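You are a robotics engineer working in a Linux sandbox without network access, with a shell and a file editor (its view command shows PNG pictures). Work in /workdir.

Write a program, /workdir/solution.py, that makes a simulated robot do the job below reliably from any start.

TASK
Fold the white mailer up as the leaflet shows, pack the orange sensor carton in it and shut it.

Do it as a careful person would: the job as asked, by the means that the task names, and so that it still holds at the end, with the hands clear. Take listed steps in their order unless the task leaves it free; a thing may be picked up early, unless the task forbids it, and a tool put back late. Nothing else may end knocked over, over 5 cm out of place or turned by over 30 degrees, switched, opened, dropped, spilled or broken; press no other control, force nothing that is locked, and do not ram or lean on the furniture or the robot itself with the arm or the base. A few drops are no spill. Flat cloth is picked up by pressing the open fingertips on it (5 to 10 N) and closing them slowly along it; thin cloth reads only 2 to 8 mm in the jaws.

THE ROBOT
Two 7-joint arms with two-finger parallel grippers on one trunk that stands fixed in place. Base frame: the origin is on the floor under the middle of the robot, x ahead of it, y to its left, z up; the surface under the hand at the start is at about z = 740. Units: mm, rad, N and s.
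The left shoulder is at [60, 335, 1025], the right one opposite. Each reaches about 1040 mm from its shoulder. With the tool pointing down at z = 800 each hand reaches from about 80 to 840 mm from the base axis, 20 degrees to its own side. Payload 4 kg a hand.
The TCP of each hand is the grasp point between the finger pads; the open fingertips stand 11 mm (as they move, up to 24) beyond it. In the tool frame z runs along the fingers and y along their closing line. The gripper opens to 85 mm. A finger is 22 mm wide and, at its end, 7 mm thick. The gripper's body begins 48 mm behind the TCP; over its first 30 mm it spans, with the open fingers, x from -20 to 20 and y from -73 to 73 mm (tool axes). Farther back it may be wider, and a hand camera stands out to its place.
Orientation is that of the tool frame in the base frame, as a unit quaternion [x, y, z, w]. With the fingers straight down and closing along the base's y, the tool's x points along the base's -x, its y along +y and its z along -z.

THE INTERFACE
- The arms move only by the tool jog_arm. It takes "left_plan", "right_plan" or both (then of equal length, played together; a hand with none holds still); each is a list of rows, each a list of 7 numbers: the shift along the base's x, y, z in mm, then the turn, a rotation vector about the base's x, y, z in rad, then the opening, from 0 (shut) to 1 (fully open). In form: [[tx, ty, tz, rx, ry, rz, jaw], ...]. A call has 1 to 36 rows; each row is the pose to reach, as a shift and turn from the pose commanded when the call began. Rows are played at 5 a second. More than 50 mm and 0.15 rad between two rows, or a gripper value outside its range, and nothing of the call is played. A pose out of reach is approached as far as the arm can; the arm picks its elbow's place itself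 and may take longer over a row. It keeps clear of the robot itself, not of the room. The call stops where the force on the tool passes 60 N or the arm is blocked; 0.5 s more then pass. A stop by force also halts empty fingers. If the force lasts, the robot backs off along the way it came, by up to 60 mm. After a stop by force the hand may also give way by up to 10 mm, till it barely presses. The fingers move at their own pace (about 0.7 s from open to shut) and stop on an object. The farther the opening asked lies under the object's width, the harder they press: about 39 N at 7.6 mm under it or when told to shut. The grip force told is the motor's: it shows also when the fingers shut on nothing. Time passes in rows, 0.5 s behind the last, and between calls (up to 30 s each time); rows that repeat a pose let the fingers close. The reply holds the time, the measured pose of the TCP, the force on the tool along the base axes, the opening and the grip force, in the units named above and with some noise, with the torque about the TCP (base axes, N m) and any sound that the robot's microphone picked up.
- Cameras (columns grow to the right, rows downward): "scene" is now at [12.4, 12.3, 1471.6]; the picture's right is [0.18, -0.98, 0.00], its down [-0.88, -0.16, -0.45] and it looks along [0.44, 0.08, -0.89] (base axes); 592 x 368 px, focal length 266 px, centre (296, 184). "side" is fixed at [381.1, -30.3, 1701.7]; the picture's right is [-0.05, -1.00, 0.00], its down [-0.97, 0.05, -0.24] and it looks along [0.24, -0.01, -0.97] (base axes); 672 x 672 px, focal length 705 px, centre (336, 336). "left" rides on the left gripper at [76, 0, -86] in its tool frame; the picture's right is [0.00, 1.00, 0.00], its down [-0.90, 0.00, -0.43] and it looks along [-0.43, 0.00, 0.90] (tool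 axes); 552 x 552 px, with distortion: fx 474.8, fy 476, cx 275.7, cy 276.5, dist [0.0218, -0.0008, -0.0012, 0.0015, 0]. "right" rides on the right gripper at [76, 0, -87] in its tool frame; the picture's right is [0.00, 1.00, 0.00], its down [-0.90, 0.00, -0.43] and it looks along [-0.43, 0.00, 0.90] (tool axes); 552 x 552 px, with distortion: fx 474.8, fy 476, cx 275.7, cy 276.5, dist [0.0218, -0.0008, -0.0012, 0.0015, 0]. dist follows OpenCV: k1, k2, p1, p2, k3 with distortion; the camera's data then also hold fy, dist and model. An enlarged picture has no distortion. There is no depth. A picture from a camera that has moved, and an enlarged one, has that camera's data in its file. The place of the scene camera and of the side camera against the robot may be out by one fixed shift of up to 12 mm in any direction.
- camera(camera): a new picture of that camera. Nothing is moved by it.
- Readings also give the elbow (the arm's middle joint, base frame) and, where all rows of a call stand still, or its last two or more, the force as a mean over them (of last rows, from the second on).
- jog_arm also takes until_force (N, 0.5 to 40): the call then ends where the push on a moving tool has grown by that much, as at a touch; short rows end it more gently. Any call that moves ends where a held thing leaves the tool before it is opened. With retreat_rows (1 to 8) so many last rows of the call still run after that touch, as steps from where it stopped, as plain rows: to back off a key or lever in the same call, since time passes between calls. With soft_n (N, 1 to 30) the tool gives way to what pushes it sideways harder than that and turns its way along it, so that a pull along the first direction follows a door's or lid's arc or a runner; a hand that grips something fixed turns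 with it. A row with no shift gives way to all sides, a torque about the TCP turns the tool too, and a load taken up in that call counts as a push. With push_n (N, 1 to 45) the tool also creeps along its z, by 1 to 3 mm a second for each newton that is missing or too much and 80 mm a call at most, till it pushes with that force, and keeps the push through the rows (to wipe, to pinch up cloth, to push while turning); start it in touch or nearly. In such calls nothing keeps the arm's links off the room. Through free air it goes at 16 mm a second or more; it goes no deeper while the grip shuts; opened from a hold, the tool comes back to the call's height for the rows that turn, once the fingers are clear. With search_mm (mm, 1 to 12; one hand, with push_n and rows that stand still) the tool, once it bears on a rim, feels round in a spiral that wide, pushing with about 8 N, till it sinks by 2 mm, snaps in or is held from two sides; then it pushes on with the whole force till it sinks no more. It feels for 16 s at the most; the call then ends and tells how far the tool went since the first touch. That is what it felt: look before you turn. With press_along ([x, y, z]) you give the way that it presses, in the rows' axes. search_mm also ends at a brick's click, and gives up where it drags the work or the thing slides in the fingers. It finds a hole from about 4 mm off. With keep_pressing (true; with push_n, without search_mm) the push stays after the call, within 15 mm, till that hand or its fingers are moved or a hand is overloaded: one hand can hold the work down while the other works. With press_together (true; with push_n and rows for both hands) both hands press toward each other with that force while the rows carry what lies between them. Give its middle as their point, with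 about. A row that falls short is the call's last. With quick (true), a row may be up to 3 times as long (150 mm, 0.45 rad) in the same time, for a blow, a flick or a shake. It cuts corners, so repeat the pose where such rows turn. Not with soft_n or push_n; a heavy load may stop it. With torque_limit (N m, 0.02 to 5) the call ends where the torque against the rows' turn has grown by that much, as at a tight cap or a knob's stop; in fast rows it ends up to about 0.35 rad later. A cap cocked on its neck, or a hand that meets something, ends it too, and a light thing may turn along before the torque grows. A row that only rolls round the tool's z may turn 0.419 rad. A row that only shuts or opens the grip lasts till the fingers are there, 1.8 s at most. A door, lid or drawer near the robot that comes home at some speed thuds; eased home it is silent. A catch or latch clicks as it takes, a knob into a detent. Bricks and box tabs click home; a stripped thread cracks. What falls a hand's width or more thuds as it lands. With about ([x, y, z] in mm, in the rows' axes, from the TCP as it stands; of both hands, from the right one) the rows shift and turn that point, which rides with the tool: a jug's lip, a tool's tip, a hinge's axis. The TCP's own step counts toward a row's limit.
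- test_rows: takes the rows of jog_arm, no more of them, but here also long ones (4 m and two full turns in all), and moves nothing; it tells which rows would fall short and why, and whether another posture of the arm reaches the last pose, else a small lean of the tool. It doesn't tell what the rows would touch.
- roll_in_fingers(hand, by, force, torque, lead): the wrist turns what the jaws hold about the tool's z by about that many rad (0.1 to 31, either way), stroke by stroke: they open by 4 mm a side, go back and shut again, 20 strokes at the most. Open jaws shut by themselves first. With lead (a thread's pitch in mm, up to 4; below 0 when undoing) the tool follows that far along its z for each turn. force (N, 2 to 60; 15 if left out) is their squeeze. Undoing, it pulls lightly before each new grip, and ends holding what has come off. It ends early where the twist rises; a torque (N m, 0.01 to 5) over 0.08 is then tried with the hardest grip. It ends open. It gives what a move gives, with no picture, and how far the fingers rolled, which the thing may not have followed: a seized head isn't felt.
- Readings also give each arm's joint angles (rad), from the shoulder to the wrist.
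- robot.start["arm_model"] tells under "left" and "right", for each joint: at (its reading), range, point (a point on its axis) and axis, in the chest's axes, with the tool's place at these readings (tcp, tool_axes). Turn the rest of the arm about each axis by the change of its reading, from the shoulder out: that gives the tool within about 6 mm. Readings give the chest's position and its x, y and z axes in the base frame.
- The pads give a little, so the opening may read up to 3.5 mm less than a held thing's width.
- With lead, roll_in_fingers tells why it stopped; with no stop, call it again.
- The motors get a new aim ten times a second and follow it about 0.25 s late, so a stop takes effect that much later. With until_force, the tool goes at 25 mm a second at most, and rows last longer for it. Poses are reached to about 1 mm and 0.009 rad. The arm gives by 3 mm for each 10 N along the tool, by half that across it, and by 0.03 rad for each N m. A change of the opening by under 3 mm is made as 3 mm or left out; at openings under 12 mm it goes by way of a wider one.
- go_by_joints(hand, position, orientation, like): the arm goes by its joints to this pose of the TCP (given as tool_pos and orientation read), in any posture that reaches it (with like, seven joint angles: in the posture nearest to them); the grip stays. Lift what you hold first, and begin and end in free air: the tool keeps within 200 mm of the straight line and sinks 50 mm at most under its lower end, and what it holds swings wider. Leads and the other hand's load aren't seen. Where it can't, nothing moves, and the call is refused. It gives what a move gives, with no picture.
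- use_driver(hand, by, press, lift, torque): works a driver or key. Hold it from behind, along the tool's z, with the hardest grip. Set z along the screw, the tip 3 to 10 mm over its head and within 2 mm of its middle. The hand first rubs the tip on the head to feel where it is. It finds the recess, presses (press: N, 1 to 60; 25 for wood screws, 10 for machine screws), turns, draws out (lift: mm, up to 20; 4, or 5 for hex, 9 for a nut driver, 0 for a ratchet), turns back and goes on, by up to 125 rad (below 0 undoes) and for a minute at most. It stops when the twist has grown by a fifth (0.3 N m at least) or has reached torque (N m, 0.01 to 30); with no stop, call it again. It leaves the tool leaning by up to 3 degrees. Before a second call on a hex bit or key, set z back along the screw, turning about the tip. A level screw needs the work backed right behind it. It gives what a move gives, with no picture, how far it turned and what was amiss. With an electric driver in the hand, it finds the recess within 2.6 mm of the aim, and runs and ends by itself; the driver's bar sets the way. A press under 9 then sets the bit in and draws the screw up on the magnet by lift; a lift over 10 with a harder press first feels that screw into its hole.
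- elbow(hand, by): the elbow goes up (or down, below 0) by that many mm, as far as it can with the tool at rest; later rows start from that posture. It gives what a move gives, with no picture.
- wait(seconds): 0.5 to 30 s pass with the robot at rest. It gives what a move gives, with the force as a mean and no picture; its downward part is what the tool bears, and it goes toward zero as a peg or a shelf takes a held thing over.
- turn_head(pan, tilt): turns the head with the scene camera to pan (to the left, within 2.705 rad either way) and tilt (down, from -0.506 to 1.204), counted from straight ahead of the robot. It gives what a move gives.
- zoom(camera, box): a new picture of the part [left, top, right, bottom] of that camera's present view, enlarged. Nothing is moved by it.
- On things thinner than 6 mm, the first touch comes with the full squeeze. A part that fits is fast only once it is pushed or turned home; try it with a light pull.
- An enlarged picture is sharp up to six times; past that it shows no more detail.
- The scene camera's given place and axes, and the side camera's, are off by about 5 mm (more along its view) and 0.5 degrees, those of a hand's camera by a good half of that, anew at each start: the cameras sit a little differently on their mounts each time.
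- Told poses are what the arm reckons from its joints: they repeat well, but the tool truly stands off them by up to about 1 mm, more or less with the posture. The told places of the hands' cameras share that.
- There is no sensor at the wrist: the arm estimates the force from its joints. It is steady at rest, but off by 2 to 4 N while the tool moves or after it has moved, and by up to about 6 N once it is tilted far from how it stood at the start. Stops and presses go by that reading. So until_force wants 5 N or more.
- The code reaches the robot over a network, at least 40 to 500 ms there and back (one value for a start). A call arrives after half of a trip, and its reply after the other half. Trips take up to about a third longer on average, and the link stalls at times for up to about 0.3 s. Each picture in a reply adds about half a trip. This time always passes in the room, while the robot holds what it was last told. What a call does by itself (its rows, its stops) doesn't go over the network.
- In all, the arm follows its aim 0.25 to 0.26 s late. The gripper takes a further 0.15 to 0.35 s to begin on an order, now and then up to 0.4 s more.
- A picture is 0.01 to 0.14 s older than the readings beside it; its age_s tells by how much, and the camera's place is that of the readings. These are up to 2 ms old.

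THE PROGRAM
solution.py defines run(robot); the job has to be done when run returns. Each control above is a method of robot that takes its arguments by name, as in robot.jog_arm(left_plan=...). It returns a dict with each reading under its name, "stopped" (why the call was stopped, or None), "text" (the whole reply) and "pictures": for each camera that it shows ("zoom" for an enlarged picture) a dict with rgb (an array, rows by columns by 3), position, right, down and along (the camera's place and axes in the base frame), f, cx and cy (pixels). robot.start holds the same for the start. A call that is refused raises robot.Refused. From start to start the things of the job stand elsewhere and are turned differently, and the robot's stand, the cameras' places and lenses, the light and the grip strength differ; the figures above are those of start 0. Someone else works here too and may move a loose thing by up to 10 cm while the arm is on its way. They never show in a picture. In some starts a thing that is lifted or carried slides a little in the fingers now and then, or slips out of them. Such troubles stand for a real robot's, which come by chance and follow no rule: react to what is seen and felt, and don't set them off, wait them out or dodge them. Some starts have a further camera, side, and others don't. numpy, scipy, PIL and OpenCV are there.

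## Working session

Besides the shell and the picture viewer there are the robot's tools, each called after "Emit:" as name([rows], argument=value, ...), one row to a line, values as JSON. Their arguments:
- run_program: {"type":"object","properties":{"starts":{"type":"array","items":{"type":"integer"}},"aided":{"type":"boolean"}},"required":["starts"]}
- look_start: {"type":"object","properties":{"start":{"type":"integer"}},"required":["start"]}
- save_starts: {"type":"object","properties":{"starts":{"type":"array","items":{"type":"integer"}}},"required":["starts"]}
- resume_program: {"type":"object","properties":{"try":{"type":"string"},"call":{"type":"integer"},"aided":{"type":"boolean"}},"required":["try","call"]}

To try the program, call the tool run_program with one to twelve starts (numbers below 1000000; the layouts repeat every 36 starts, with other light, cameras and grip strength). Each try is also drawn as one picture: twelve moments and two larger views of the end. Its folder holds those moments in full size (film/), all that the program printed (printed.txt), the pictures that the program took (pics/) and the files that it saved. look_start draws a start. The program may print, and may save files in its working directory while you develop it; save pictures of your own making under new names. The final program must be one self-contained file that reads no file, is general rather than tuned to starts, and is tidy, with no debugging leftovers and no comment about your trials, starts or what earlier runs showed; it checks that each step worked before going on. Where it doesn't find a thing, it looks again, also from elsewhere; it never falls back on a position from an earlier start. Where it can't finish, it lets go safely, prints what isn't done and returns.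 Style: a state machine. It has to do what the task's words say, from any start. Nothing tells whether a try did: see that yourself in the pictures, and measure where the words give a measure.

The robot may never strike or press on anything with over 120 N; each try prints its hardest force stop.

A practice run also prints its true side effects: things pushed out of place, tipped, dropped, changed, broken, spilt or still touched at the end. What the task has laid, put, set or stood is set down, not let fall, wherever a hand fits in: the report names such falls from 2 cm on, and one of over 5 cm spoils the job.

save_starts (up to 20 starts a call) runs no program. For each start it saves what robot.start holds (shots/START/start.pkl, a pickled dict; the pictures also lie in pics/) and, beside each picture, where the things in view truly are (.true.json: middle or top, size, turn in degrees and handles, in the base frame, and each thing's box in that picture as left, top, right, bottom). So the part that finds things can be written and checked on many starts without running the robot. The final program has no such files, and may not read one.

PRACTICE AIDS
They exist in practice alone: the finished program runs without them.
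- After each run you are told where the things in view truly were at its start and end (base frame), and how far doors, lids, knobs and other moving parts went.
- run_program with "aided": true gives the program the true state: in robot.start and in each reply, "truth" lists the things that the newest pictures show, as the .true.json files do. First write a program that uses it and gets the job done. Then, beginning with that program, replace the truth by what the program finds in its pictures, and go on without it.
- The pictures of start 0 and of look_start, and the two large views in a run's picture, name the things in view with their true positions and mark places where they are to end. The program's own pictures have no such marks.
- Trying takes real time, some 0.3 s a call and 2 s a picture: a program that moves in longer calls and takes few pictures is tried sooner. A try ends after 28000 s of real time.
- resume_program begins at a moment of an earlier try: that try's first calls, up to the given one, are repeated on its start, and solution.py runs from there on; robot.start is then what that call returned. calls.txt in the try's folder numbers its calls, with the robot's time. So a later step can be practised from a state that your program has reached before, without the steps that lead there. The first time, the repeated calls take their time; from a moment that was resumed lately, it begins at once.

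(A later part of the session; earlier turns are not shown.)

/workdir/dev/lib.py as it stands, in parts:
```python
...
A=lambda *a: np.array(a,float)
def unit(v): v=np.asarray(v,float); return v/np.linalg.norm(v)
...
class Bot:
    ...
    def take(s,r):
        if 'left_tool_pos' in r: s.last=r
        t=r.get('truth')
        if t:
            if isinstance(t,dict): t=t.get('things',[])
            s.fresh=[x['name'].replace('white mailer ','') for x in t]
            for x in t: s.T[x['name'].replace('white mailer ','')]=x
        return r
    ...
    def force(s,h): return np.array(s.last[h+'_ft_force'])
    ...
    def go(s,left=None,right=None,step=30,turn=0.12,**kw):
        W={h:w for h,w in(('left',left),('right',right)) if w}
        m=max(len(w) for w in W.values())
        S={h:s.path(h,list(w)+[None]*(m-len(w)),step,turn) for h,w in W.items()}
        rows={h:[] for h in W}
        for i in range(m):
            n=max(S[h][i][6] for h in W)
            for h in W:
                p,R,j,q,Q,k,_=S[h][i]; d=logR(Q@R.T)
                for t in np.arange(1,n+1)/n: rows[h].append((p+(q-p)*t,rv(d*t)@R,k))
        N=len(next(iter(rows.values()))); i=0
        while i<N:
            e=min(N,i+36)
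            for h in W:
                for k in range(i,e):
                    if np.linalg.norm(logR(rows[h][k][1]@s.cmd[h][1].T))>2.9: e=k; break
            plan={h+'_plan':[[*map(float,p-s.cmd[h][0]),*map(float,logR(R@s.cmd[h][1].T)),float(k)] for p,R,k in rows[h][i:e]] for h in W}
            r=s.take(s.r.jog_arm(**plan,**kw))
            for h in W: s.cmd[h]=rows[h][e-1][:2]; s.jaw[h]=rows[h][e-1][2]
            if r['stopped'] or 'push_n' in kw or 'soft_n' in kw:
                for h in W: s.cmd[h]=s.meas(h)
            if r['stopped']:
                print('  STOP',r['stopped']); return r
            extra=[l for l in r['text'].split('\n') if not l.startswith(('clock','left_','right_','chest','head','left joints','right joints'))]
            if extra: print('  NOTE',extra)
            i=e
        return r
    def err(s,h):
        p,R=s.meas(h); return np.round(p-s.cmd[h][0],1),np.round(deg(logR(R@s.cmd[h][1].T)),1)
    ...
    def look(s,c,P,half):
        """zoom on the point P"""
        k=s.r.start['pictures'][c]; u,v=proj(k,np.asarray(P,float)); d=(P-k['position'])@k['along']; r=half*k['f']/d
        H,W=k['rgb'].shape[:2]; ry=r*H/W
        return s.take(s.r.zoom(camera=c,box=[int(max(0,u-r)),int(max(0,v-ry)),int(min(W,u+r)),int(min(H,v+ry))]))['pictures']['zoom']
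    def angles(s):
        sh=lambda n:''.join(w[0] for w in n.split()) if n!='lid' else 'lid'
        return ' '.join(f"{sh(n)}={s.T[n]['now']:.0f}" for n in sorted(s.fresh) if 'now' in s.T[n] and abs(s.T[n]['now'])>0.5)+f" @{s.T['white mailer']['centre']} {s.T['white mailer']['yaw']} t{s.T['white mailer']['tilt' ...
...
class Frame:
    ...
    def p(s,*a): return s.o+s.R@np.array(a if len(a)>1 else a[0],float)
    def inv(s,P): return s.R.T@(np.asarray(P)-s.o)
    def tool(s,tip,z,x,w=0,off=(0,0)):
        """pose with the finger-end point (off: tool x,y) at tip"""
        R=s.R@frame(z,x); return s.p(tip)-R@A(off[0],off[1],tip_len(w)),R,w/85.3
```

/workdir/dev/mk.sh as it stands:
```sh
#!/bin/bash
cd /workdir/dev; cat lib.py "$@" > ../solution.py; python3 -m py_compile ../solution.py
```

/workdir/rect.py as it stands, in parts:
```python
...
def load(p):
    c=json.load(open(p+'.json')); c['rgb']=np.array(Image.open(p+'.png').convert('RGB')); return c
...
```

View /workdir/pics/m.png

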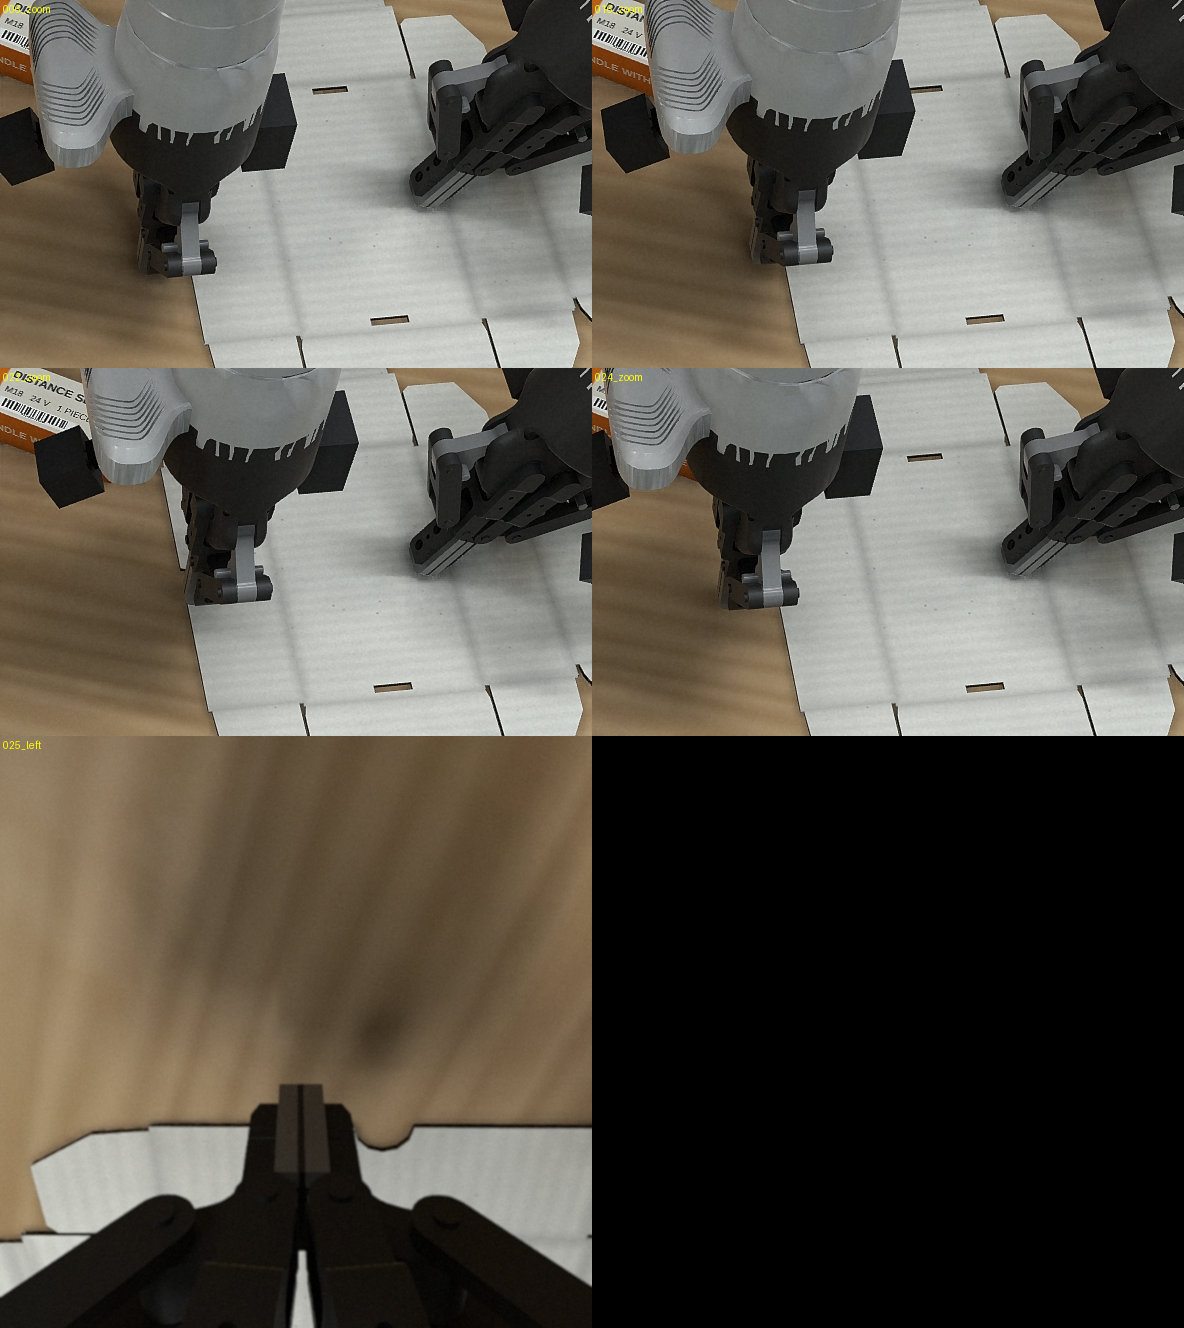

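```bash
cd /workdir; cat >> dev/lib.py <<'EOF'
np.set_printoptions(precision=1,suppress=True,linewidth=150)
EOF
sed -i "s/print('  STOP',r\['stopped'\])/print('  STOP',r['stopped'][:75])/" dev/lib.py
cat > dev/e1.py <<'EOF'
def run(robot):
    b=Bot(robot); M=Frame(540,-113,rad(-163.3))
    zr=A(0,-np.sin(rad(25)),-np.cos(rad(25)))
    R0=lambda z:M.tool((0,35,z),zr,(1,0,0))
    zl=A(0,0,-1)
    L=lambda y,z:M.tool((30,y,z),zl,(0,-1,0),0,(-11,0))
    b.go(left=[L(-112,150),L(-112,8)],right=[R0(150),R0(12)])
    b.go(left=[L(-112,0.2)],right=[R0(-1)],step=2)
    print(b.err('left'),b.err('right'),b.force('left'),b.force('right'))
    z0=0.2
    for y in(-107,-105,-104,-103):
        b.go(left=[L(y,z0)],step=2); print(y,b.err('left')[0],M.R.T@b.force('left'),M.R.T@b.force('right'))
    Rr=51.5
    for a in(3,6,10,15,20,30,40):
        b.go(left=[L(-51.5-Rr*np.cos(rad(a)),z0+Rr*np.sin(rad(a)))],step=2); print(a,b.err('left')[0],M.R.T@b.force('left'),b.angles())
        if a in(10,40): b.look('scene',M.p(0,-50,30),170); print(b.angles())
    b.go(left=[L(-125,z0+35)],step=5)
    b.look('scene',M.p(0,-50,30),170); print(b.angles())
EOF
dev/mk.sh e1.py
```

```text
(no output)
```

Emit:
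run_program(starts=[0], aided=true)

```text
start 0: the program ran to its end; ended at 21 s after 17 calls; force stops 0; side effects: mailer is still touched; picture: runs/005_start0/film.png
truly, at the start (base frame, mm): white mailer middle [540.0, -113.0, 741.0], turned -163.0 degrees; orange sensor carton middle [610.0, 83.0, 754.0], turned -105.0 degrees; white mailer inside top [541.0, -116.0, 743.0], turned -163.0 degrees; white mailer left front ear middle [621.0, -8.0, 741.0], turned to -0.0 degrees (shut 90.0, open 0.0); white mailer front wall middle [518.0, -37.0, 741.0], turned to 0.0 degrees (shut 90.0, open 0.0); white mailer right lid wing middle [492.0, -291.0, 741.0], turned to 0.0 degrees (shut 90.0, open 0.0); white mailer right back ear middle [460.0, -218.0, 741.0], turned to 0.0 degrees (shut 90.0, open 0.0); white mailer lid middle [585.0, -263.0, 741.0], turned to -0.0 degrees (shut 90.0, open 0.0); white mailer back wall middle [563.0, -188.0, 741.0], turned to -0.0 degrees (shut 90.0, open 0.0); white mailer right outer wall middle [429.0, -146.0, 741.0], turned to -0.0 degrees (shut 90.0, open 0.0); white mailer right front ear middle [415.0, -69.0, 741.0], turned to -0.0 degrees (shut 90.0, open 0.0); white mailer right wall top middle [399.0, -155.0, 741.0], turned to -0.0 degrees (shut 90.0, open 0.0); white mailer tuck flap middle [606.0, -333.0, 741.0], turned to -0.0 degrees (shut 90.0, open 0.0); white mailer right inner wall middle [371.0, -163.0, 741.0], turned to -0.0 degrees (shut 90.0, open 0.0); white mailer left outer wall middle [651.0, -79.0, 741.0], turned to -0.0 degrees (shut 90.0, open 0.0); white mailer left wall top middle [681.0, -71.0, 741.0], turned to -0.0 degrees (shut 90.0, open 0.0)
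truly, at the end (base frame, mm): white mailer middle [542.0, -116.0, 741.0], turned -163.0 degrees; orange sensor carton middle [610.0, 83.0, 754.0], turned -105.0 degrees; white mailer inside top [543.0, -119.0, 743.0], turned -163.0 degrees; white mailer back wall middle [566.0, -191.0, 742.0], turned to 0.0 degrees (shut 90.0, open 0.0); white mailer front wall middle [519.0, -41.0, 742.0], turned to 0.1 degrees (shut 90.0, open 0.0); white mailer lid middle [589.0, -265.0, 742.0], turned to 0.0 degrees (shut 90.0, open 0.0); white mailer right back ear middle [463.0, -222.0, 742.0], turned to 0.0 degrees (shut 90.0, open 0.0); white mailer right front ear middle [417.0, -74.0, 742.0], turned to -0.0 degrees (shut 90.0, open 0.0); white mailer left back ear middle [668.0, -157.0, 742.0], turned to 0.0 degrees (shut 90.0, open 0.0); white mailer right outer wall middle [431.0, -150.0, 742.0], turned to 0.3 degrees (shut 90.0, open 0.0); white mailer left outer wall middle [653.0, -81.0, 742.0], turned to 0.4 degrees (shut 90.0, open 0.0); white mailer right lid wing middle [497.0, -294.0, 742.0], turned to 0.0 degrees (shut 90.0, open 0.0); white mailer left lid wing middle [682.0, -236.0, 742.0], turned to 0.0 degrees (shut 90.0, open 0.0); white mailer right wall top middle [402.0, -160.0, 742.0], turned to -0.0 degrees (shut 90.0, open 0.0); white mailer left wall top middle [682.0, -72.0, 742.0], turned to -0.0 degrees (shut 90.0, open 0.0); white mailer left front ear middle [621.0, -9.0, 742.0], turned to -0.0 degrees (shut 90.0, open 0.0)
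truly, parts that move: white mailer left front ear turns from 90 (shut) to 0 (open) degrees: -0 at the start, -0 to -0 on the way, -0 at the end; white mailer front wall turns from 90 (shut) to 0 (open) degrees: 0 at the start, 0 to 10.6 on the way, 0.1 at the end; white mailer right lid wing turns from 90 (shut) to 0 (open) degrees: 0 at the start, 0 to 0 on the way, 0 at the end; white mailer right back ear turns from 90 (shut) to 0 (open) degrees: 0 at the start, 0 to 0 on the way, 0 at the end; white mailer lid turns from 90 (shut) to 0 (open) degrees: -0 at the start, -0 to -0 on the way, 0 at the end; white mailer back wall turns from 90 (shut) to 0 (open) degrees: -0 at the start, -0 to 7.4 on the way, 0 at the end; white mailer right outer wall turns from 90 (shut) to 0 (open) degrees: -0 at the start, -0 to 0.8 on the way, 0.3 at the end; white mailer right front ear turns from 90 (shut) to 0 (open) degrees: -0 at the start, -0 to -0 on the way, -0 at the end
(array([-0.2, -0.3, -0.5]), array([ 0.1,  0.1, -0.2])) (array([-0.1, -0.6,  4.4]), array([0.2, 0.2, 0.1])) [-0.3  3.2 -0.5] [-1.9 -1.2 10.9]
-107 [ 0.  -0.   0.3] [-2.  -3.4  0.2] [ 2.   0.7 11. ]
-105 [-0.4  1.8  0.4] [-2.3 -6.5  1.3] [ 2.   0.8 11. ]
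-104 [-0.6  2.5  0.4] [-2.1 -8.1  2. ] [ 1.8  1.  10.9]
-103 [-0.9  2.4  0.3] [-0.8 -7.8  1.9] [ 0.6  1.4 10.9]
3 [-1.1  2.1 -1.2] [-0.7 -7.3  0. ] fw=1 @[541.0, -114.0, 741.0] -163.0 t0
6 [-0.8  2.3 -2.1] [ 0.8 -7.4 -0.9] fw=2 @[541.0, -114.0, 742.0] -163.0 t0
10 [-0.8  2.4 -1.2] [ 0.6 -7.7 -1.2] bw=2 fw=3 @[541.0, -114.0, 743.0] -163.0 t2
bw=2 fw=3 @[541.0, -114.0, 743.0] -163.0 t2
15 [-0.9  2.8 -1.9] [ 1.1 -6.7 -0.3] bw=3 fw=4 @[541.0, -114.0, 744.0] -163.0 t3
20 [-1.1  3.3 -2.2] [ 0.  -6.6  0.1] bw=4 fw=5 @[541.0, -114.0, 745.0] -163.0 t4
30 [-1.3  4.5 -2.1] [ -1.8 -10.    0. ] bw=6 fw=7 low=1 row=1 @[542.0, -116.0, 747.0] -163.0 t6
40 [-1.7  6.1 -2.6] [  0.  -12.8   0.8] bw=7 fw=11 low=1 row=1 @[543.0, -117.0, 748.0] -163.0 t7
bw=7 fw=11 low=1 row=1 @[543.0, -117.0, 748.0] -163.0 t7
 @[542.0, -116.0, 741.0] -163.0 t0
```

```bash
cd /workdir; cat > dev/e1.py <<'EOF'
def run(robot):
    b=Bot(robot); M=Frame(540,-113,rad(-163.3))
    zr=unit(A(0.35,-0.5,-0.8))
    R0=lambda z:M.tool((-55,-36,z),zr,(-1,1,0))
    zl=A(0,0,-1)
    L=lambda y,z:M.tool((45,y,z),zl,(0,-1,0),0,(-11,0))
    R0=lambda z:M.tool((-50,-36,z),zr,(1,0.7,0))
    b.go(left=[L(-112,150),L(-112,8)],right=[R0(150),R0(14)])
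    b.go(left=[L(-112,0.2)],right=[R0(0)],step=2)
    print(b.err('left'),b.err('right'),b.force('left'),b.force('right'))
    z0=0.2
    b.go(left=[L(-104,z0)],step=2)
    Rr=52.5
    for a in(10,20,30,40,50):
        b.go(left=[L(-51.5-Rr*np.cos(rad(k)),z0+Rr*np.sin(rad(k))) for k in(a-5,a)],step=3); print(a,b.err('left')[0],M.R.T@b.force('left'),b.angles())
    b.look('scene',M.p(0,-50,30),170)
    b.go(left=[L(-125,z0+40)],step=5); print('rel',b.angles())
    b.look('scene',M.p(0,-50,30),170)
    b.take(robot.wait(seconds=5)); print('wait',b.angles())
EOF
dev/mk.sh e1.py
```

```text
(no output)
```

Emit:
run_program(starts=[0], aided=true)

```text
start 0: the program ran to its end; ended at 23 s after 12 calls; force stops 0; side effects: none; picture: runs/006_start0/film.png
truly, at the start (base frame, mm): white mailer middle [540.0, -113.0, 741.0], turned -163.0 degrees; orange sensor carton middle [610.0, 83.0, 754.0], turned -105.0 degrees; white mailer inside top [541.0, -116.0, 743.0], turned -163.0 degrees; white mailer left front ear middle [621.0, -8.0, 741.0], turned to -0.0 degrees (shut 90.0, open 0.0); white mailer front wall middle [518.0, -37.0, 741.0], turned to 0.0 degrees (shut 90.0, open 0.0); white mailer right lid wing middle [492.0, -291.0, 741.0], turned to 0.0 degrees (shut 90.0, open 0.0); white mailer right back ear middle [460.0, -218.0, 741.0], turned to 0.0 degrees (shut 90.0, open 0.0); white mailer lid middle [585.0, -263.0, 741.0], turned to -0.0 degrees (shut 90.0, open 0.0); white mailer back wall middle [563.0, -188.0, 741.0], turned to -0.0 degrees (shut 90.0, open 0.0); white mailer right outer wall middle [429.0, -146.0, 741.0], turned to -0.0 degrees (shut 90.0, open 0.0); white mailer right front ear middle [415.0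, -69.0, 741.0], turned to -0.0 degrees (shut 90.0, open 0.0); white mailer right wall top middle [399.0, -155.0, 741.0], turned to -0.0 degrees (shut 90.0, open 0.0); white mailer tuck flap middle [606.0, -333.0, 741.0], turned to -0.0 degrees (shut 90.0, open 0.0); white mailer right inner wall middle [371.0, -163.0, 741.0], turned to -0.0 degrees (shut 90.0, open 0.0); white mailer left outer wall middle [651.0, -79.0, 741.0], turned to -0.0 degrees (shut 90.0, open 0.0); white mailer left wall top middle [681.0, -71.0, 741.0], turned to -0.0 degrees (shut 90.0, open 0.0)
truly, at the end (base frame, mm): white mailer middle [540.0, -113.0, 741.0], turned -163.0 degrees; orange sensor carton middle [610.0, 83.0, 754.0], turned -105.0 degrees; white mailer inside top [541.0, -116.0, 743.0], turned -163.0 degrees; white mailer left outer wall middle [651.0, -79.0, 741.0], turned to -0.0 degrees (shut 90.0, open 0.0); white mailer front wall middle [518.0, -37.0, 741.0], turned to 0.0 degrees (shut 90.0, open 0.0); white mailer left front ear middle [621.0, -8.0, 741.0], turned to -0.0 degrees (shut 90.0, open 0.0); white mailer back wall middle [563.0, -188.0, 741.0], turned to -0.0 degrees (shut 90.0, open 0.0); white mailer left wall top middle [681.0, -71.0, 741.0], turned to -0.0 degrees (shut 90.0, open 0.0); white mailer left back ear middle [665.0, -156.0, 741.0], turned to 0.0 degrees (shut 90.0, open 0.0); white mailer left inner wall middle [710.0, -62.0, 741.0], turned to -0.0 degrees (shut 90.0, open 0.0); white mailer right front ear middle [415.0, -69.0, 741.0], turned to -0.0 degrees (shut 90.0, open 0.0); white mailer right outer wall middle [429.0, -146.0, 741.0], turned to -0.0 degrees (shut 90.0, open 0.0); white mailer lid middle [585.0, -263.0, 741.0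], turned to -0.0 degrees (shut 90.0, open 0.0); white mailer right back ear middle [460.0, -218.0, 741.0], turned to 0.0 degrees (shut 90.0, open 0.0); white mailer left lid wing middle [678.0, -235.0, 741.0], turned to 0.0 degrees (shut 90.0, open 0.0); white mailer right wall top middle [399.0, -155.0, 741.0], turned to -0.0 degrees (shut 90.0, open 0.0)
truly, parts that move: white mailer left front ear turns from 90 (shut) to 0 (open) degrees: -0 at the start, -0 to -0 on the way, -0 at the end; white mailer front wall turns from 90 (shut) to 0 (open) degrees: 0 at the start, 0 to 0 on the way, 0 at the end; white mailer right lid wing turns from 90 (shut) to 0 (open) degrees: 0 at the start, 0 to 0 on the way, 0 at the end; white mailer right back ear turns from 90 (shut) to 0 (open) degrees: 0 at the start, 0 to 0 on the way, 0 at the end; white mailer lid turns from 90 (shut) to 0 (open) degrees: -0 at the start, -0 to -0 on the way, -0 at the end; white mailer back wall turns from 90 (shut) to 0 (open) degrees: -0 at the start, -0 to -0 on the way, -0 at the end; white mailer right outer wall turns from 90 (shut) to 0 (open) degrees: -0 at the start, -0 to -0 on the way, -0 at the end; white mailer right front ear turns from 90 (shut) to 0 (open) degrees: -0 at the start, -0 to -0 on the way, -0 at the end
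  NOTE ['right hand out of reach, approached as far as the arm can: row 11 (row 11: joint 6, 7 at its end (1 is at the shoulder); short by 20.0 mm and 0.087 rad)']
(array([  0.2,  -0.1, 141.5]), array([ 0.1, -0.1, -0.1])) (array([ -9.5, -14.5, 146.9]), array([-2.6, -1.4, -3.6])) [0.8 2.3 0.2] [0.  0.6 2.4]
10 [  0.3   0.  142.2] [-1.4 -1.1  0.2]  @[540.0, -113.0, 741.0] -163.0 t0
20 [  0.1  -0.7 141.5] [ 0.5 -1.3  0.5]  @[540.0, -113.0, 741.0] -163.0 t0
30 [ -0.1   0.1 142.2] [-0.4 -2.  -0.9]  @[540.0, -113.0, 741.0] -163.0 t0
40 [  0.   -0.3 142.4] [-0.1 -1.5 -0.1]  @[540.0, -113.0, 741.0] -163.0 t0
50 [ -0.3  -0.6 142. ] [-0.6 -2.3  1.3]  @[540.0, -113.0, 741.0] -163.0 t0
rel  @[540.0, -113.0, 741.0] -163.0 t0
wait  @[540.0, -113.0, 741.0] -163.0 t0
```

```bash
cd /workdir; cat > dev/kin.py <<'EOF'
def skew(a): return np.array([[0,-a[2],a[1]],[a[2],0,-a[0]],[-a[1],a[0],0]])
class Chain:
    def __init__(s,m,chest=(0,0,1024.9)):
        s.q0=np.array(m['at']); s.lim=np.array(m['range']); s.pt=np.array(m['point'])+chest
        s.ax=np.array([unit(a) for a in m['axis']]); s.tcp=np.array(m['tcp'])+chest
        u,_,v=np.linalg.svd(np.array(m['tool_axes']).T); s.R0=u@v
        s.K=[skew(a) for a in s.ax]; s.K2=[k@k for k in s.K]
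    def fk(s,q):
        R=np.eye(3); t=np.zeros(3); P=np.empty((7,3)); X=np.empty((7,3)); d=q-s.q0
        for i in range(7):
            P[i]=R@s.pt[i]+t; X[i]=R@s.ax[i]
            R=R@(np.eye(3)+np.sin(d[i])*s.K[i]+(1-np.cos(d[i]))*s.K2[i]); t=P[i]-R@s.pt[i]
        return R@s.tcp+t,R@s.R0,P,X
    def ik(s,p,R,q,n=60,pull=0.1):
        q=np.array(q,float); mid=s.lim.mean(1); half=(s.lim[:,1]-s.lim[:,0])/2
        for i in range(n):
            a,B,P,X=s.fk(q); e=np.r_[(p-a)/300,cv2.Rodrigues(R@B.T)[0].ravel()]
            if np.abs(e).max()<1e-3 and (i>8 or not pull): break
            J=np.r_[np.cross(X,a-P).T/300,X.T]; Ji=J.T@np.linalg.inv(J@J.T+1e-3*np.eye(6))
            g=-((q-mid)/half)**7*pull
            dq=Ji@e+(np.eye(7)-Ji@J)@g; dq*=min(1,0.4/np.abs(dq).max())
            q=np.clip(q+dq,s.lim[:,0],s.lim[:,1])
        return q,np.abs(e).max()<5e-3
    def margin(s,q): return np.minimum(q-s.lim[:,0],s.lim[:,1]-q)
EOF
cat > t1.py <<'EOF'
exec(open('dev/lib.py').read()); exec(open('dev/kin.py').read())
import pickle
st=pickle.load(open('shots/0/start.pkl','rb'))
C={h:Chain(st['arm_model'][h]) for h in('left','right')}
np.set_printoptions(precision=2)
print(C['right'].fk(A(-0.468, 1.276, -1.168, 1.51, 0.799, 0.984, 2.717))[0], 'vs 553.0, -157.1, 766.3')
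for s in range(0,36,3):
    st=pickle.load(open(f'shots/{s}/start.pkl','rb'))
    print(s,[ (np.round(st[h+'_tool_pos']).tolist(),st[h+'_orientation'],np.round(st[h+'_joint angles'],1).tolist()) for h in('left','right')])
EOF
python3 t1.py
```

```text
[ 552.58 -156.53  766.46] vs 553.0, -157.1, 766.3
0 [([522.0, 153.0, 1002.0], [0.0, 1.0, 0.001, 0.0], [-0.0, 0.6, -0.7, 1.4, 0.4, 1.3, 2.5]), ([466.0, -280.0, 1071.0], [0.0, 1.0, 0.0, 0.001], [-0.7, 0.6, -1.4, 1.5, 0.6, 1.6, 2.5])]
3 [([445.0, 114.0, 1072.0], [0.0, 1.0, 0.0, 0.0], [0.2, 0.4, -0.5, 1.4, 0.2, 1.4, 2.5]), ([486.0, -243.0, 1053.0], [0.0, 1.0, 0.0, 0.0], [-0.4, 0.4, -0.9, 1.4, 0.3, 1.4, 2.6])]
6 [([521.0, 153.0, 999.0], [0.0, 1.0, 0.0, -0.001], [0.0, 0.5, -0.5, 1.4, 0.3, 1.3, 2.6]), ([540.0, -319.0, 1005.0], [0.0, 1.0, 0.0, 0.0], [-0.6, 0.8, -1.3, 1.4, 0.8, 1.5, 2.5])]
9 [([560.0, 418.0, 990.0], [0.0, 1.0, 0.001, 0.0], [0.4, 0.7, 1.1, 1.4, -0.6, 1.4, -2.5]), ([452.0, -81.0, 1056.0], [-0.001, 1.0, 0.0, 0.001], [0.3, 0.4, -0.5, 1.3, 0.2, 1.4, 2.4])]
12 [([526.0, 135.0, 1010.0], [0.0, 1.0, -0.001, 0.0], [0.0, 0.6, -0.7, 1.3, 0.4, 1.4, 2.5]), ([447.0, -309.0, 1068.0], [0.0, 1.0, 0.0, 0.001], [-0.8, 0.6, -1.5, 1.6, 0.6, 1.5, 2.5])]
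15 [([448.0, 103.0, 1049.0], [0.0, 1.0, 0.0, 0.0], [0.2, 0.4, -0.5, 1.4, 0.2, 1.4, 2.4]), ([489.0, -393.0, 1047.0], [0.0, 1.0, 0.0, 0.001], [0.7, 0.5, 1.3, 1.5, -0.5, 1.5, -2.5])]
18 [([534.0, 103.0, 993.0], [0.0, 1.0, 0.0, 0.0], [0.2, 0.6, -0.5, 1.3, 0.3, 1.3, 2.5]), ([481.0, -254.0, 1051.0], [0.0, 1.0, 0.001, 0.001], [-0.6, 0.6, -1.3, 1.5, 0.6, 1.5, 2.4])]
21 [([444.0, 118.0, 1044.0], [-0.001, 1.0, 0.0, 0.0], [0.1, 0.4, -0.7, 1.5, 0.2, 1.4, 2.4]), ([508.0, -286.0, 989.0], [0.0, 1.0, 0.0, 0.0], [-0.5, 0.6, -1.0, 1.5, 0.5, 1.3, 2.6])]
24 [([486.0, 243.0, 1023.0], [0.001, 1.0, 0.001, 0.0], [-0.3, 0.4, -0.7, 1.5, 0.3, 1.3, 2.7]), ([431.0, -160.0, 1060.0], [0.0, 1.0, 0.0, 0.001], [-0.1, 0.3, -0.7, 1.5, 0.2, 1.4, 2.5])]
27 [([519.0, 160.0, 1022.0], [0.0, 1.0, 0.0, 0.0], [-0.0, 0.5, -0.6, 1.3, 0.3, 1.4, 2.5]), ([535.0, -328.0, 981.0], [0.001, 1.0, 0.0, 0.0], [-0.7, 0.9, -1.4, 1.5, 0.9, 1.5, 2.4])]
30 [([519.0, 162.0, 1025.0], [0.0, 1.0, 0.0, 0.0], [-0.1, 0.5, -0.7, 1.3, 0.4, 1.4, 2.5]), ([477.0, -261.0, 1080.0], [0.001, 1.0, -0.001, 0.0], [-0.6, 0.5, -1.2, 1.4, 0.5, 1.5, 2.5])]
33 [([537.0, 86.0, 984.0], [0.0, 1.0, 0.001, 0.0], [0.2, 0.6, -0.5, 1.2, 0.3, 1.3, 2.5]), ([533.0, -441.0, 1047.0], [-0.001, 1.0, 0.0, 0.0], [0.4, 0.6, 1.2, 1.3, -0.6, 1.6, -2.4])]
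```

```bash
cd /workdir; python3 - <<'EOF'
s=open('dev/lib.py').read()
s=s.replace("""            if extra: print('  NOTE',extra)
""","""            if extra: print('  NOTE',extra)
            if any('out of reach' in l or 'short by' in l for l in extra): raise RuntimeError('short')
""")
open('dev/lib.py','w').write(s)
s=open('dev/e1.py').read()
s=s.replace("R0=lambda z:M.tool((-50,-36,z),zr,(1,0.7,0))","R0=lambda z:M.tool((-55,-38,z),A(0.2,-0.5,-0.85),(-1,0,0))")
open('dev/e1.py','w').write(s)
EOF
dev/mk.sh e1.py
```

```text
(no output)
```

Emit:
run_program(starts=[0], aided=true)

```text
start 0: the program ran to its end; ended at 26 s after 12 calls; force stops 0; side effects: mailer is still touched; picture: runs/007_start0/film.png
truly, at the start (base frame, mm): white mailer middle [540.0, -113.0, 741.0], turned -163.0 degrees; orange sensor carton middle [610.0, 83.0, 754.0], turned -105.0 degrees; white mailer inside top [541.0, -116.0, 743.0], turned -163.0 degrees; white mailer left front ear middle [621.0, -8.0, 741.0], turned to -0.0 degrees (shut 90.0, open 0.0); white mailer front wall middle [518.0, -37.0, 741.0], turned to 0.0 degrees (shut 90.0, open 0.0); white mailer right lid wing middle [492.0, -291.0, 741.0], turned to 0.0 degrees (shut 90.0, open 0.0); white mailer right back ear middle [460.0, -218.0, 741.0], turned to 0.0 degrees (shut 90.0, open 0.0); white mailer lid middle [585.0, -263.0, 741.0], turned to -0.0 degrees (shut 90.0, open 0.0); white mailer back wall middle [563.0, -188.0, 741.0], turned to -0.0 degrees (shut 90.0, open 0.0); white mailer right outer wall middle [429.0, -146.0, 741.0], turned to -0.0 degrees (shut 90.0, open 0.0); white mailer right front ear middle [415.0, -69.0, 741.0], turned to -0.0 degrees (shut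 90.0, open 0.0); white mailer right wall top middle [399.0, -155.0, 741.0], turned to -0.0 degrees (shut 90.0, open 0.0); white mailer tuck flap middle [606.0, -333.0, 741.0], turned to -0.0 degrees (shut 90.0, open 0.0); white mailer right inner wall middle [371.0, -163.0, 741.0], turned to -0.0 degrees (shut 90.0, open 0.0); white mailer left outer wall middle [651.0, -79.0, 741.0], turned to -0.0 degrees (shut 90.0, open 0.0); white mailer left wall top middle [681.0, -71.0, 741.0], turned to -0.0 degrees (shut 90.0, open 0.0)
truly, at the end (base frame, mm): white mailer middle [543.0, -114.0, 741.0], turned -162.0 degrees; orange sensor carton middle [610.0, 83.0, 754.0], turned -105.0 degrees; white mailer inside top [544.0, -118.0, 743.0], turned -162.0 degrees; white mailer left outer wall middle [653.0, -78.0, 741.0], turned to 0.0 degrees (shut 90.0, open 0.0); white mailer left front ear middle [620.0, -7.0, 742.0], turned to 0.0 degrees (shut 90.0, open 0.0); white mailer front wall middle [518.0, -39.0, 742.0], turned to 1.3 degrees (shut 90.0, open 0.0); white mailer left wall top middle [682.0, -68.0, 742.0], turned to -0.0 degrees (shut 90.0, open 0.0); white mailer right front ear middle [416.0, -74.0, 742.0], turned to 0.0 degrees (shut 90.0, open 0.0); white mailer left back ear middle [669.0, -154.0, 742.0], turned to 0.0 degrees (shut 90.0, open 0.0); white mailer back wall middle [567.0, -189.0, 742.0], turned to -0.0 degrees (shut 90.0, open 0.0); white mailer left inner wall middle [711.0, -59.0, 742.0], turned to -0.0 degrees (shut 90.0, open 0.0); white mailer right outer wall middle [432.0, -150.0, 742.0], turned to -0.0 degrees (shut 90.0, open 0.0); white mailer right wall top middle [403.0, -160.0, 742.0], turned to -0.0 degrees (shut 90.0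, open 0.0); white mailer left lid wing middle [684.0, -233.0, 741.0], turned to 0.0 degrees (shut 90.0, open 0.0); white mailer lid middle [592.0, -263.0, 742.0], turned to -0.0 degrees (shut 90.0, open 0.0); white mailer right back ear middle [465.0, -221.0, 742.0], turned to -0.0 degrees (shut 90.0, open 0.0)
truly, parts that move: white mailer left front ear turns from 90 (shut) to 0 (open) degrees: -0 at the start, -0 to -0 on the way, 0 at the end; white mailer front wall turns from 90 (shut) to 0 (open) degrees: 0 at the start, 0 to 1.3 on the way, 1.3 at the end; white mailer right lid wing turns from 90 (shut) to 0 (open) degrees: 0 at the start, 0 to 0 on the way, 0 at the end; white mailer right back ear turns from 90 (shut) to 0 (open) degrees: 0 at the start, 0 to 0 on the way, -0 at the end; white mailer lid turns from 90 (shut) to 0 (open) degrees: -0 at the start, -0 to -0 on the way, -0 at the end; white mailer back wall turns from 90 (shut) to 0 (open) degrees: -0 at the start, -0 to -0 on the way, -0 at the end; white mailer right outer wall turns from 90 (shut) to 0 (open) degrees: -0 at the start, -0 to -0 on the way, -0 at the end; white mailer right front ear turns from 90 (shut) to 0 (open) degrees: -0 at the start, -0 to -0 on the way, 0 at the end
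(array([0.2, 0. , 0.1]), array([0. , 0.3, 0.1])) (array([-0.6,  0.2,  5.3]), array([0.1, 0.1, 0.2])) [1.7 1.8 0.9] [-1.6 -2.3  9.7]
10 [-0.3 -0.4 -0. ] [-0.4 -1.6 -1.4] fw=1 @[543.0, -114.0, 741.0] -162.0 t0
20 [ 0.  -0.5  0.7] [ 0.7 -2.1 -0.5] fw=1 @[543.0, -114.0, 741.0] -162.0 t0
30 [-0.1  0.2  0. ] [-1.1 -2.1  1.2] fw=1 @[543.0, -114.0, 741.0] -162.0 t0
40 [ 0.2 -0.6 -0.2] [-2.3 -1.9  0.7] fw=1 @[543.0, -114.0, 741.0] -162.0 t0
50 [-0.3 -0.5  0.1] [-2.  -1.6  1.2] fw=1 @[543.0, -114.0, 741.0] -162.0 t0
rel fw=1 @[543.0, -114.0, 741.0] -162.0 t0
wait fw=1 @[543.0, -114.0, 741.0] -162.0 t0
```

```bash
cd /workdir; cat >> dev/kin.py <<'EOF'
def solve(C,p,R,q):
    """posture near q's elbow, with the wrist roll in range"""
    best=None
    for j7 in(q[6],0,-1.8,1.8):
        g=np.array(q,float); g[6]=j7; s,ok=C.ik(p,R,g,n=80)
        if ok:
            c=np.abs(s-q)[:6].sum()*0.3-min(C.margin(s).min(),0.4)*5
            if best is None or c<best[0]: best=(c,s)
    return None if best is None else best[1]
def route(b,h,w,n=8):
    C=b.C[h]; q=np.array(b.last[h+'_joint angles']); s=solve(C,w[0],w[1],q)
    if s is None: raise RuntimeError(f'no ik {h} {w[0]}')
    p=b.cmd[h][0]
    return [(p+(w[0]-p)*t,C.fk(q+(s-q)*t)[1],w[2]) for t in np.arange(1,n)/n]+[w]
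def travel(b,**W):
    if not hasattr(b,'C'): b.C={h:Chain(b.r.start['arm_model'][h]) for h in('left','right')}
    return b.go(**{h:route(b,h,w) for h,w in W.items()},step=45,turn=0.145)
EOF
sed -i 's/cat lib.py/cat lib.py kin.py/' dev/mk.sh
cat > dev/e1.py <<'EOF'
def run(robot):
    b=Bot(robot); M=Frame(540,-113,rad(-163.3))
    R0=lambda z:M.tool((0,-38,z),A(0,-0.57,-0.82),(0,1,0),60,(11,0))
    zl=A(0,0,-1)
    L=lambda y,z:M.tool((0,y,z),zl,(0,-1,0),30,(-11,0))
    R0=lambda z:M.tool((0,-30,z),A(0,-0.57,-0.82),(0,1,0),60,(11,0))
    travel(b,left=L(-112,150),right=R0(150))
    b.go(left=[L(-112,8)],right=[R0(14)])
    b.go(left=[L(-112,0.2)],right=[R0(-1)],step=2)
    print(b.err('left'),b.err('right'),b.force('left'),b.force('right'))
    z0=0.2
    b.go(left=[L(-104,z0)],step=2)
    Rr=52.5
    b.look('scene',M.p(0,-50,30),170)
    for a in(10,20,30,40,50):
        b.go(left=[L(-51.5-Rr*np.cos(rad(k)),z0+Rr*np.sin(rad(k))) for k in(a-5,a)],step=3); print(a,b.err('left')[0],M.R.T@b.force('left'),b.angles())
    b.look('scene',M.p(0,-50,30),170)
    b.go(left=[L(-125,z0+40)],step=5); print('rel',b.angles())
    b.look('scene',M.p(0,-50,30),170)
    b.take(robot.wait(seconds=5)); print('wait',b.angles())
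EOF
dev/mk.sh e1.py
```

```text
(no output)
```

Emit:
run_program(starts=[0], aided=true)

```text
start 0: the program ran to its end; ended at 31 s after 15 calls; force stops 0; side effects: mailer is still touched; picture: runs/008_start0/film.png
truly, at the start (base frame, mm): white mailer middle [540.0, -113.0, 741.0], turned -163.0 degrees; orange sensor carton middle [610.0, 83.0, 754.0], turned -105.0 degrees; white mailer inside top [541.0, -116.0, 743.0], turned -163.0 degrees; white mailer left front ear middle [621.0, -8.0, 741.0], turned to -0.0 degrees (shut 90.0, open 0.0); white mailer front wall middle [518.0, -37.0, 741.0], turned to 0.0 degrees (shut 90.0, open 0.0); white mailer right lid wing middle [492.0, -291.0, 741.0], turned to 0.0 degrees (shut 90.0, open 0.0); white mailer right back ear middle [460.0, -218.0, 741.0], turned to 0.0 degrees (shut 90.0, open 0.0); white mailer lid middle [585.0, -263.0, 741.0], turned to -0.0 degrees (shut 90.0, open 0.0); white mailer back wall middle [563.0, -188.0, 741.0], turned to -0.0 degrees (shut 90.0, open 0.0); white mailer right outer wall middle [429.0, -146.0, 741.0], turned to -0.0 degrees (shut 90.0, open 0.0); white mailer right front ear middle [415.0, -69.0, 741.0], turned to -0.0 degrees (shut 90.0, open 0.0); white mailer right wall top middle [399.0, -155.0, 741.0], turned to -0.0 degrees (shut 90.0, open 0.0); white mailer tuck flap middle [606.0, -333.0, 741.0], turned to -0.0 degrees (shut 90.0, open 0.0); white mailer right inner wall middle [371.0, -163.0, 741.0], turned to -0.0 degrees (shut 90.0, open 0.0); white mailer left outer wall middle [651.0, -79.0, 741.0], turned to -0.0 degrees (shut 90.0, open 0.0); white mailer left wall top middle [681.0, -71.0, 741.0], turned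 to -0.0 degrees (shut 90.0, open 0.0)
truly, at the end (base frame, mm): white mailer middle [541.0, -113.0, 741.0], turned -163.0 degrees; orange sensor carton middle [610.0, 83.0, 754.0], turned -105.0 degrees; white mailer inside top [542.0, -117.0, 743.0], turned -163.0 degrees; white mailer front wall middle [518.0, -38.0, 742.0], turned to 0.1 degrees (shut 90.0, open 0.0); white mailer back wall middle [563.0, -189.0, 741.0], turned to -0.0 degrees (shut 90.0, open 0.0); white mailer right front ear middle [416.0, -69.0, 742.0], turned to 0.0 degrees (shut 90.0, open 0.0); white mailer left front ear middle [621.0, -8.0, 742.0], turned to 0.0 degrees (shut 90.0, open 0.0); white mailer right outer wall middle [430.0, -146.0, 742.0], turned to 0.0 degrees (shut 90.0, open 0.0); white mailer left outer wall middle [652.0, -80.0, 741.0], turned to 0.0 degrees (shut 90.0, open 0.0); white mailer right wall top middle [400.0, -155.0, 742.0], turned to -0.0 degrees (shut 90.0, open 0.0); white mailer left wall top middle [682.0, -71.0, 742.0], turned to -0.0 degrees (shut 90.0, open 0.0); white mailer right back ear middle [460.0, -218.0, 741.0], turned to 0.0 degrees (shut 90.0, open 0.0); white mailer left back ear middle [666.0, -157.0, 742.0], turned to 0.0 degrees (shut 90.0, open 0.0); white mailer right inner wall middle [371.0, -164.0, 742.0], turned to -0.0 degrees (shut 90.0, open 0.0); white mailer left inner wall middle [710.0, -63.0, 742.0], turned to -0.0 degrees (shut 90.0, open 0.0); white mailer lid middle [586.0, -263.0, 741.0], turned to -0.0 degrees (shut 90.0, open 0.0)
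truly, parts that move: white mailer left front ear turns from 90 (shut) to 0 (open) degrees: -0 at the start, -0 to -0 on the way, 0 at the end; white mailer front wall turns from 90 (shut) to 0 (open) degrees: 0 at the start, 0 to 6 on the way, 0.1 at the end; white mailer right lid wing turns from 90 (shut) to 0 (open) degrees: 0 at the start, 0 to 0 on the way, 0 at the end; white mailer right back ear turns from 90 (shut) to 0 (open) degrees: 0 at the start, 0 to 0 on the way, 0 at the end; white mailer lid turns from 90 (shut) to 0 (open) degrees: -0 at the start, -0 to -0 on the way, -0 at the end; white mailer back wall turns from 90 (shut) to 0 (open) degrees: -0 at the start, -0 to -0 on the way, -0 at the end; white mailer right outer wall turns from 90 (shut) to 0 (open) degrees: -0 at the start, -0 to -0 on the way, 0 at the end; white mailer right front ear turns from 90 (shut) to 0 (open) degrees: -0 at the start, -0 to -0 on the way, 0 at the end
(array([-0.5, -0.1, -0. ]), array([-0.1,  0.2, -0.1])) (array([-0. , -0.1,  3.3]), array([-0.1,  0. ,  0.3])) [0.9 2.4 0.7] [-1.  -1.2  9.1]
10 [-0.5  3.  -2.4] [-1.5 -4.7 -0.9] fw=6 @[541.0, -113.0, 741.0] -163.0 t0
20 [-0.4 -0.7  0.1] [-1.9 -1.8 -0.5]  @[541.0, -113.0, 741.0] -163.0 t0
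30 [-0.4  0.2 -0.1] [-1.  -0.6 -0.3]  @[541.0, -113.0, 741.0] -163.0 t0
40 [ 0.1 -0.6 -0.2] [-0.6 -1.8 -0.9]  @[541.0, -113.0, 741.0] -163.0 t0
50 [-0.3  0.4 -0.4] [-0.7 -1.4  1.7]  @[541.0, -113.0, 741.0] -163.0 t0
rel  @[541.0, -113.0, 741.0] -163.0 t0
wait  @[541.0, -113.0, 741.0] -163.0 t0
```

```bash
cd /workdir; cat > dev/e1.py <<'EOF'
def run(robot):
    b=Bot(robot); M=Frame(540,-113,rad(-163.3))
    zl=A(0,0,-1)
    L=lambda y,z:M.tool((0,y,z),zl,(0,-1,0),30,(-11,0))
    R0=lambda z:M.tool((0,-28,z),A(0,-0.57,-0.82),(0,1,0),60,(11,0))
    travel(b,left=L(-112,150),right=R0(150))
    b.go(left=[L(-112,8)],right=[R0(14)])
    b.go(left=[L(-112,0)],right=[R0(-5)],step=3)
    print(b.err('left'),b.err('right'),b.force('left'),b.force('right'))
    z0=0
    b.go(left=[L(-99,z0)],step=3)
    print(b.err('left')[0],M.R.T@b.force('left'),b.angles())
    Rr=47.5
    b.look('scene',M.p(0,-50,30),170)
    for a in(10,20,30,40,50):
        b.go(left=[L(-51.5-Rr*np.cos(rad(k)),z0+Rr*np.sin(rad(k))) for k in(a-5,a)],step=3); print(a,b.err('left')[0],M.R.T@b.force('left'),b.angles())
    b.look('scene',M.p(0,-50,30),170)
    b.go(left=[L(-125,z0+30)],step=5); print('rel',b.angles())
    b.look('scene',M.p(0,-50,30),170)
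    b.take(robot.wait(seconds=5)); print('wait',b.angles())
EOF
dev/mk.sh e1.py
```

```text
(no output)
```

Emit:
run_program(starts=[0], aided=true)

```text
start 0: the program ran to its end; ended at 32 s after 15 calls; force stops 0; side effects: mailer is still touched; picture: runs/009_start0/film.png
truly, at the start (base frame, mm): white mailer middle [540.0, -113.0, 741.0], turned -163.0 degrees; orange sensor carton middle [610.0, 83.0, 754.0], turned -105.0 degrees; white mailer inside top [541.0, -116.0, 743.0], turned -163.0 degrees; white mailer left front ear middle [621.0, -8.0, 741.0], turned to -0.0 degrees (shut 90.0, open 0.0); white mailer front wall middle [518.0, -37.0, 741.0], turned to 0.0 degrees (shut 90.0, open 0.0); white mailer right lid wing middle [492.0, -291.0, 741.0], turned to 0.0 degrees (shut 90.0, open 0.0); white mailer right back ear middle [460.0, -218.0, 741.0], turned to 0.0 degrees (shut 90.0, open 0.0); white mailer lid middle [585.0, -263.0, 741.0], turned to -0.0 degrees (shut 90.0, open 0.0); white mailer back wall middle [563.0, -188.0, 741.0], turned to -0.0 degrees (shut 90.0, open 0.0); white mailer right outer wall middle [429.0, -146.0, 741.0], turned to -0.0 degrees (shut 90.0, open 0.0); white mailer right front ear middle [415.0, -69.0, 741.0], turned to -0.0 degrees (shut 90.0, open 0.0); white mailer right wall top middle [399.0, -155.0, 741.0], turned to -0.0 degrees (shut 90.0, open 0.0); white mailer tuck flap middle [606.0, -333.0, 741.0], turned to -0.0 degrees (shut 90.0, open 0.0); white mailer right inner wall middle [371.0, -163.0, 741.0], turned to -0.0 degrees (shut 90.0, open 0.0); white mailer left outer wall middle [651.0, -79.0, 741.0], turned to -0.0 degrees (shut 90.0, open 0.0); white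 mailer left wall top middle [681.0, -71.0, 741.0], turned to -0.0 degrees (shut 90.0, open 0.0)
truly, at the end (base frame, mm): white mailer middle [543.0, -116.0, 741.0], turned -164.0 degrees; orange sensor carton middle [610.0, 83.0, 754.0], turned -105.0 degrees; white mailer inside top [544.0, -120.0, 743.0], turned -164.0 degrees; white mailer front wall middle [521.0, -42.0, 749.0], turned to 16.1 degrees (shut 90.0, open 0.0); white mailer back wall middle [565.0, -192.0, 742.0], turned to 0.0 degrees (shut 90.0, open 0.0); white mailer right front ear middle [418.0, -73.0, 749.0], turned to 0.1 degrees (shut 90.0, open 0.0); white mailer left front ear middle [624.0, -13.0, 749.0], turned to 0.0 degrees (shut 90.0, open 0.0); white mailer right outer wall middle [432.0, -149.0, 742.0], turned to 0.3 degrees (shut 90.0, open 0.0); white mailer left outer wall middle [654.0, -84.0, 742.0], turned to 0.1 degrees (shut 90.0, open 0.0); white mailer right wall top middle [402.0, -158.0, 742.0], turned to -0.0 degrees (shut 90.0, open 0.0); white mailer left wall top middle [684.0, -75.0, 742.0], turned to -0.0 degrees (shut 90.0, open 0.0); white mailer right back ear middle [462.0, -221.0, 742.0], turned to 0.0 degrees (shut 90.0, open 0.0); white mailer left back ear middle [668.0, -160.0, 742.0], turned to 0.0 degrees (shut 90.0, open 0.0); white mailer right inner wall middle [373.0, -166.0, 742.0], turned to -0.0 degrees (shut 90.0, open 0.0); white mailer left inner wall middle [713.0, -66.0, 742.0], turned to -0.0 degrees (shut 90.0, open 0.0); white mailer lid middle [587.0, -266.0, 742.0], turned to 0.0 degrees (shut 90.0, open 0.0)
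truly, parts that move: white mailer left front ear turns from 90 (shut) to 0 (open) degrees: -0 at the start, -0 to -0 on the way, 0 at the end; white mailer front wall turns from 90 (shut) to 0 (open) degrees: 0 at the start, 0 to 41.2 on the way, 16.1 at the end; white mailer right lid wing turns from 90 (shut) to 0 (open) degrees: 0 at the start, 0 to 0 on the way, 0 at the end; white mailer right back ear turns from 90 (shut) to 0 (open) degrees: 0 at the start, 0 to 0 on the way, 0 at the end; white mailer lid turns from 90 (shut) to 0 (open) degrees: -0 at the start, -0 to -0 on the way, 0 at the end; white mailer back wall turns from 90 (shut) to 0 (open) degrees: -0 at the start, -0 to -0 on the way, 0 at the end; white mailer right outer wall turns from 90 (shut) to 0 (open) degrees: -0 at the start, -0 to 0.3 on the way, 0.3 at the end; white mailer right front ear turns from 90 (shut) to 0 (open) degrees: -0 at the start, -0 to 0.1 on the way, 0.1 at the end
(array([ 0.1, -0.4,  0.4]), array([-0. ,  0.2, -0.2])) (array([1.1, 0.8, 7.4]), array([-0. , -0. ,  0.2])) [-0.6  1.9 -0.2] [-0.6 -1.1 13.8]
[-0.9  6.2 -0. ] [ -0.  -11.3   2.6]  @[542.0, -114.0, 741.0] -163.0 t0
10 [-0.8  5.8 -2.6] [ -2.3 -10.3  -2.8] fw=6 @[542.0, -115.0, 741.0] -163.0 t0
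20 [-0.7  6.5 -3.9] [-1.8 -9.7 -2.6] fw=13 @[542.0, -115.0, 741.0] -163.0 t0
30 [-0.7  7.  -3.6] [ -0.2 -10.6  -0.2] fw=21 @[543.0, -116.0, 741.0] -164.0 t0
40 [-0.5  7.1 -1.6] [  0.7 -12.5   1.2] fw=31 @[543.0, -116.0, 741.0] -164.0 t0
50 [-0.3  6.8  0.9] [ -0.7 -13.2   4. ] fw=41 @[543.0, -117.0, 741.0] -164.0 t0
rel fw=16 @[543.0, -117.0, 741.0] -164.0 t0
wait fw=16 @[543.0, -116.0, 741.0] -164.0 t0
```

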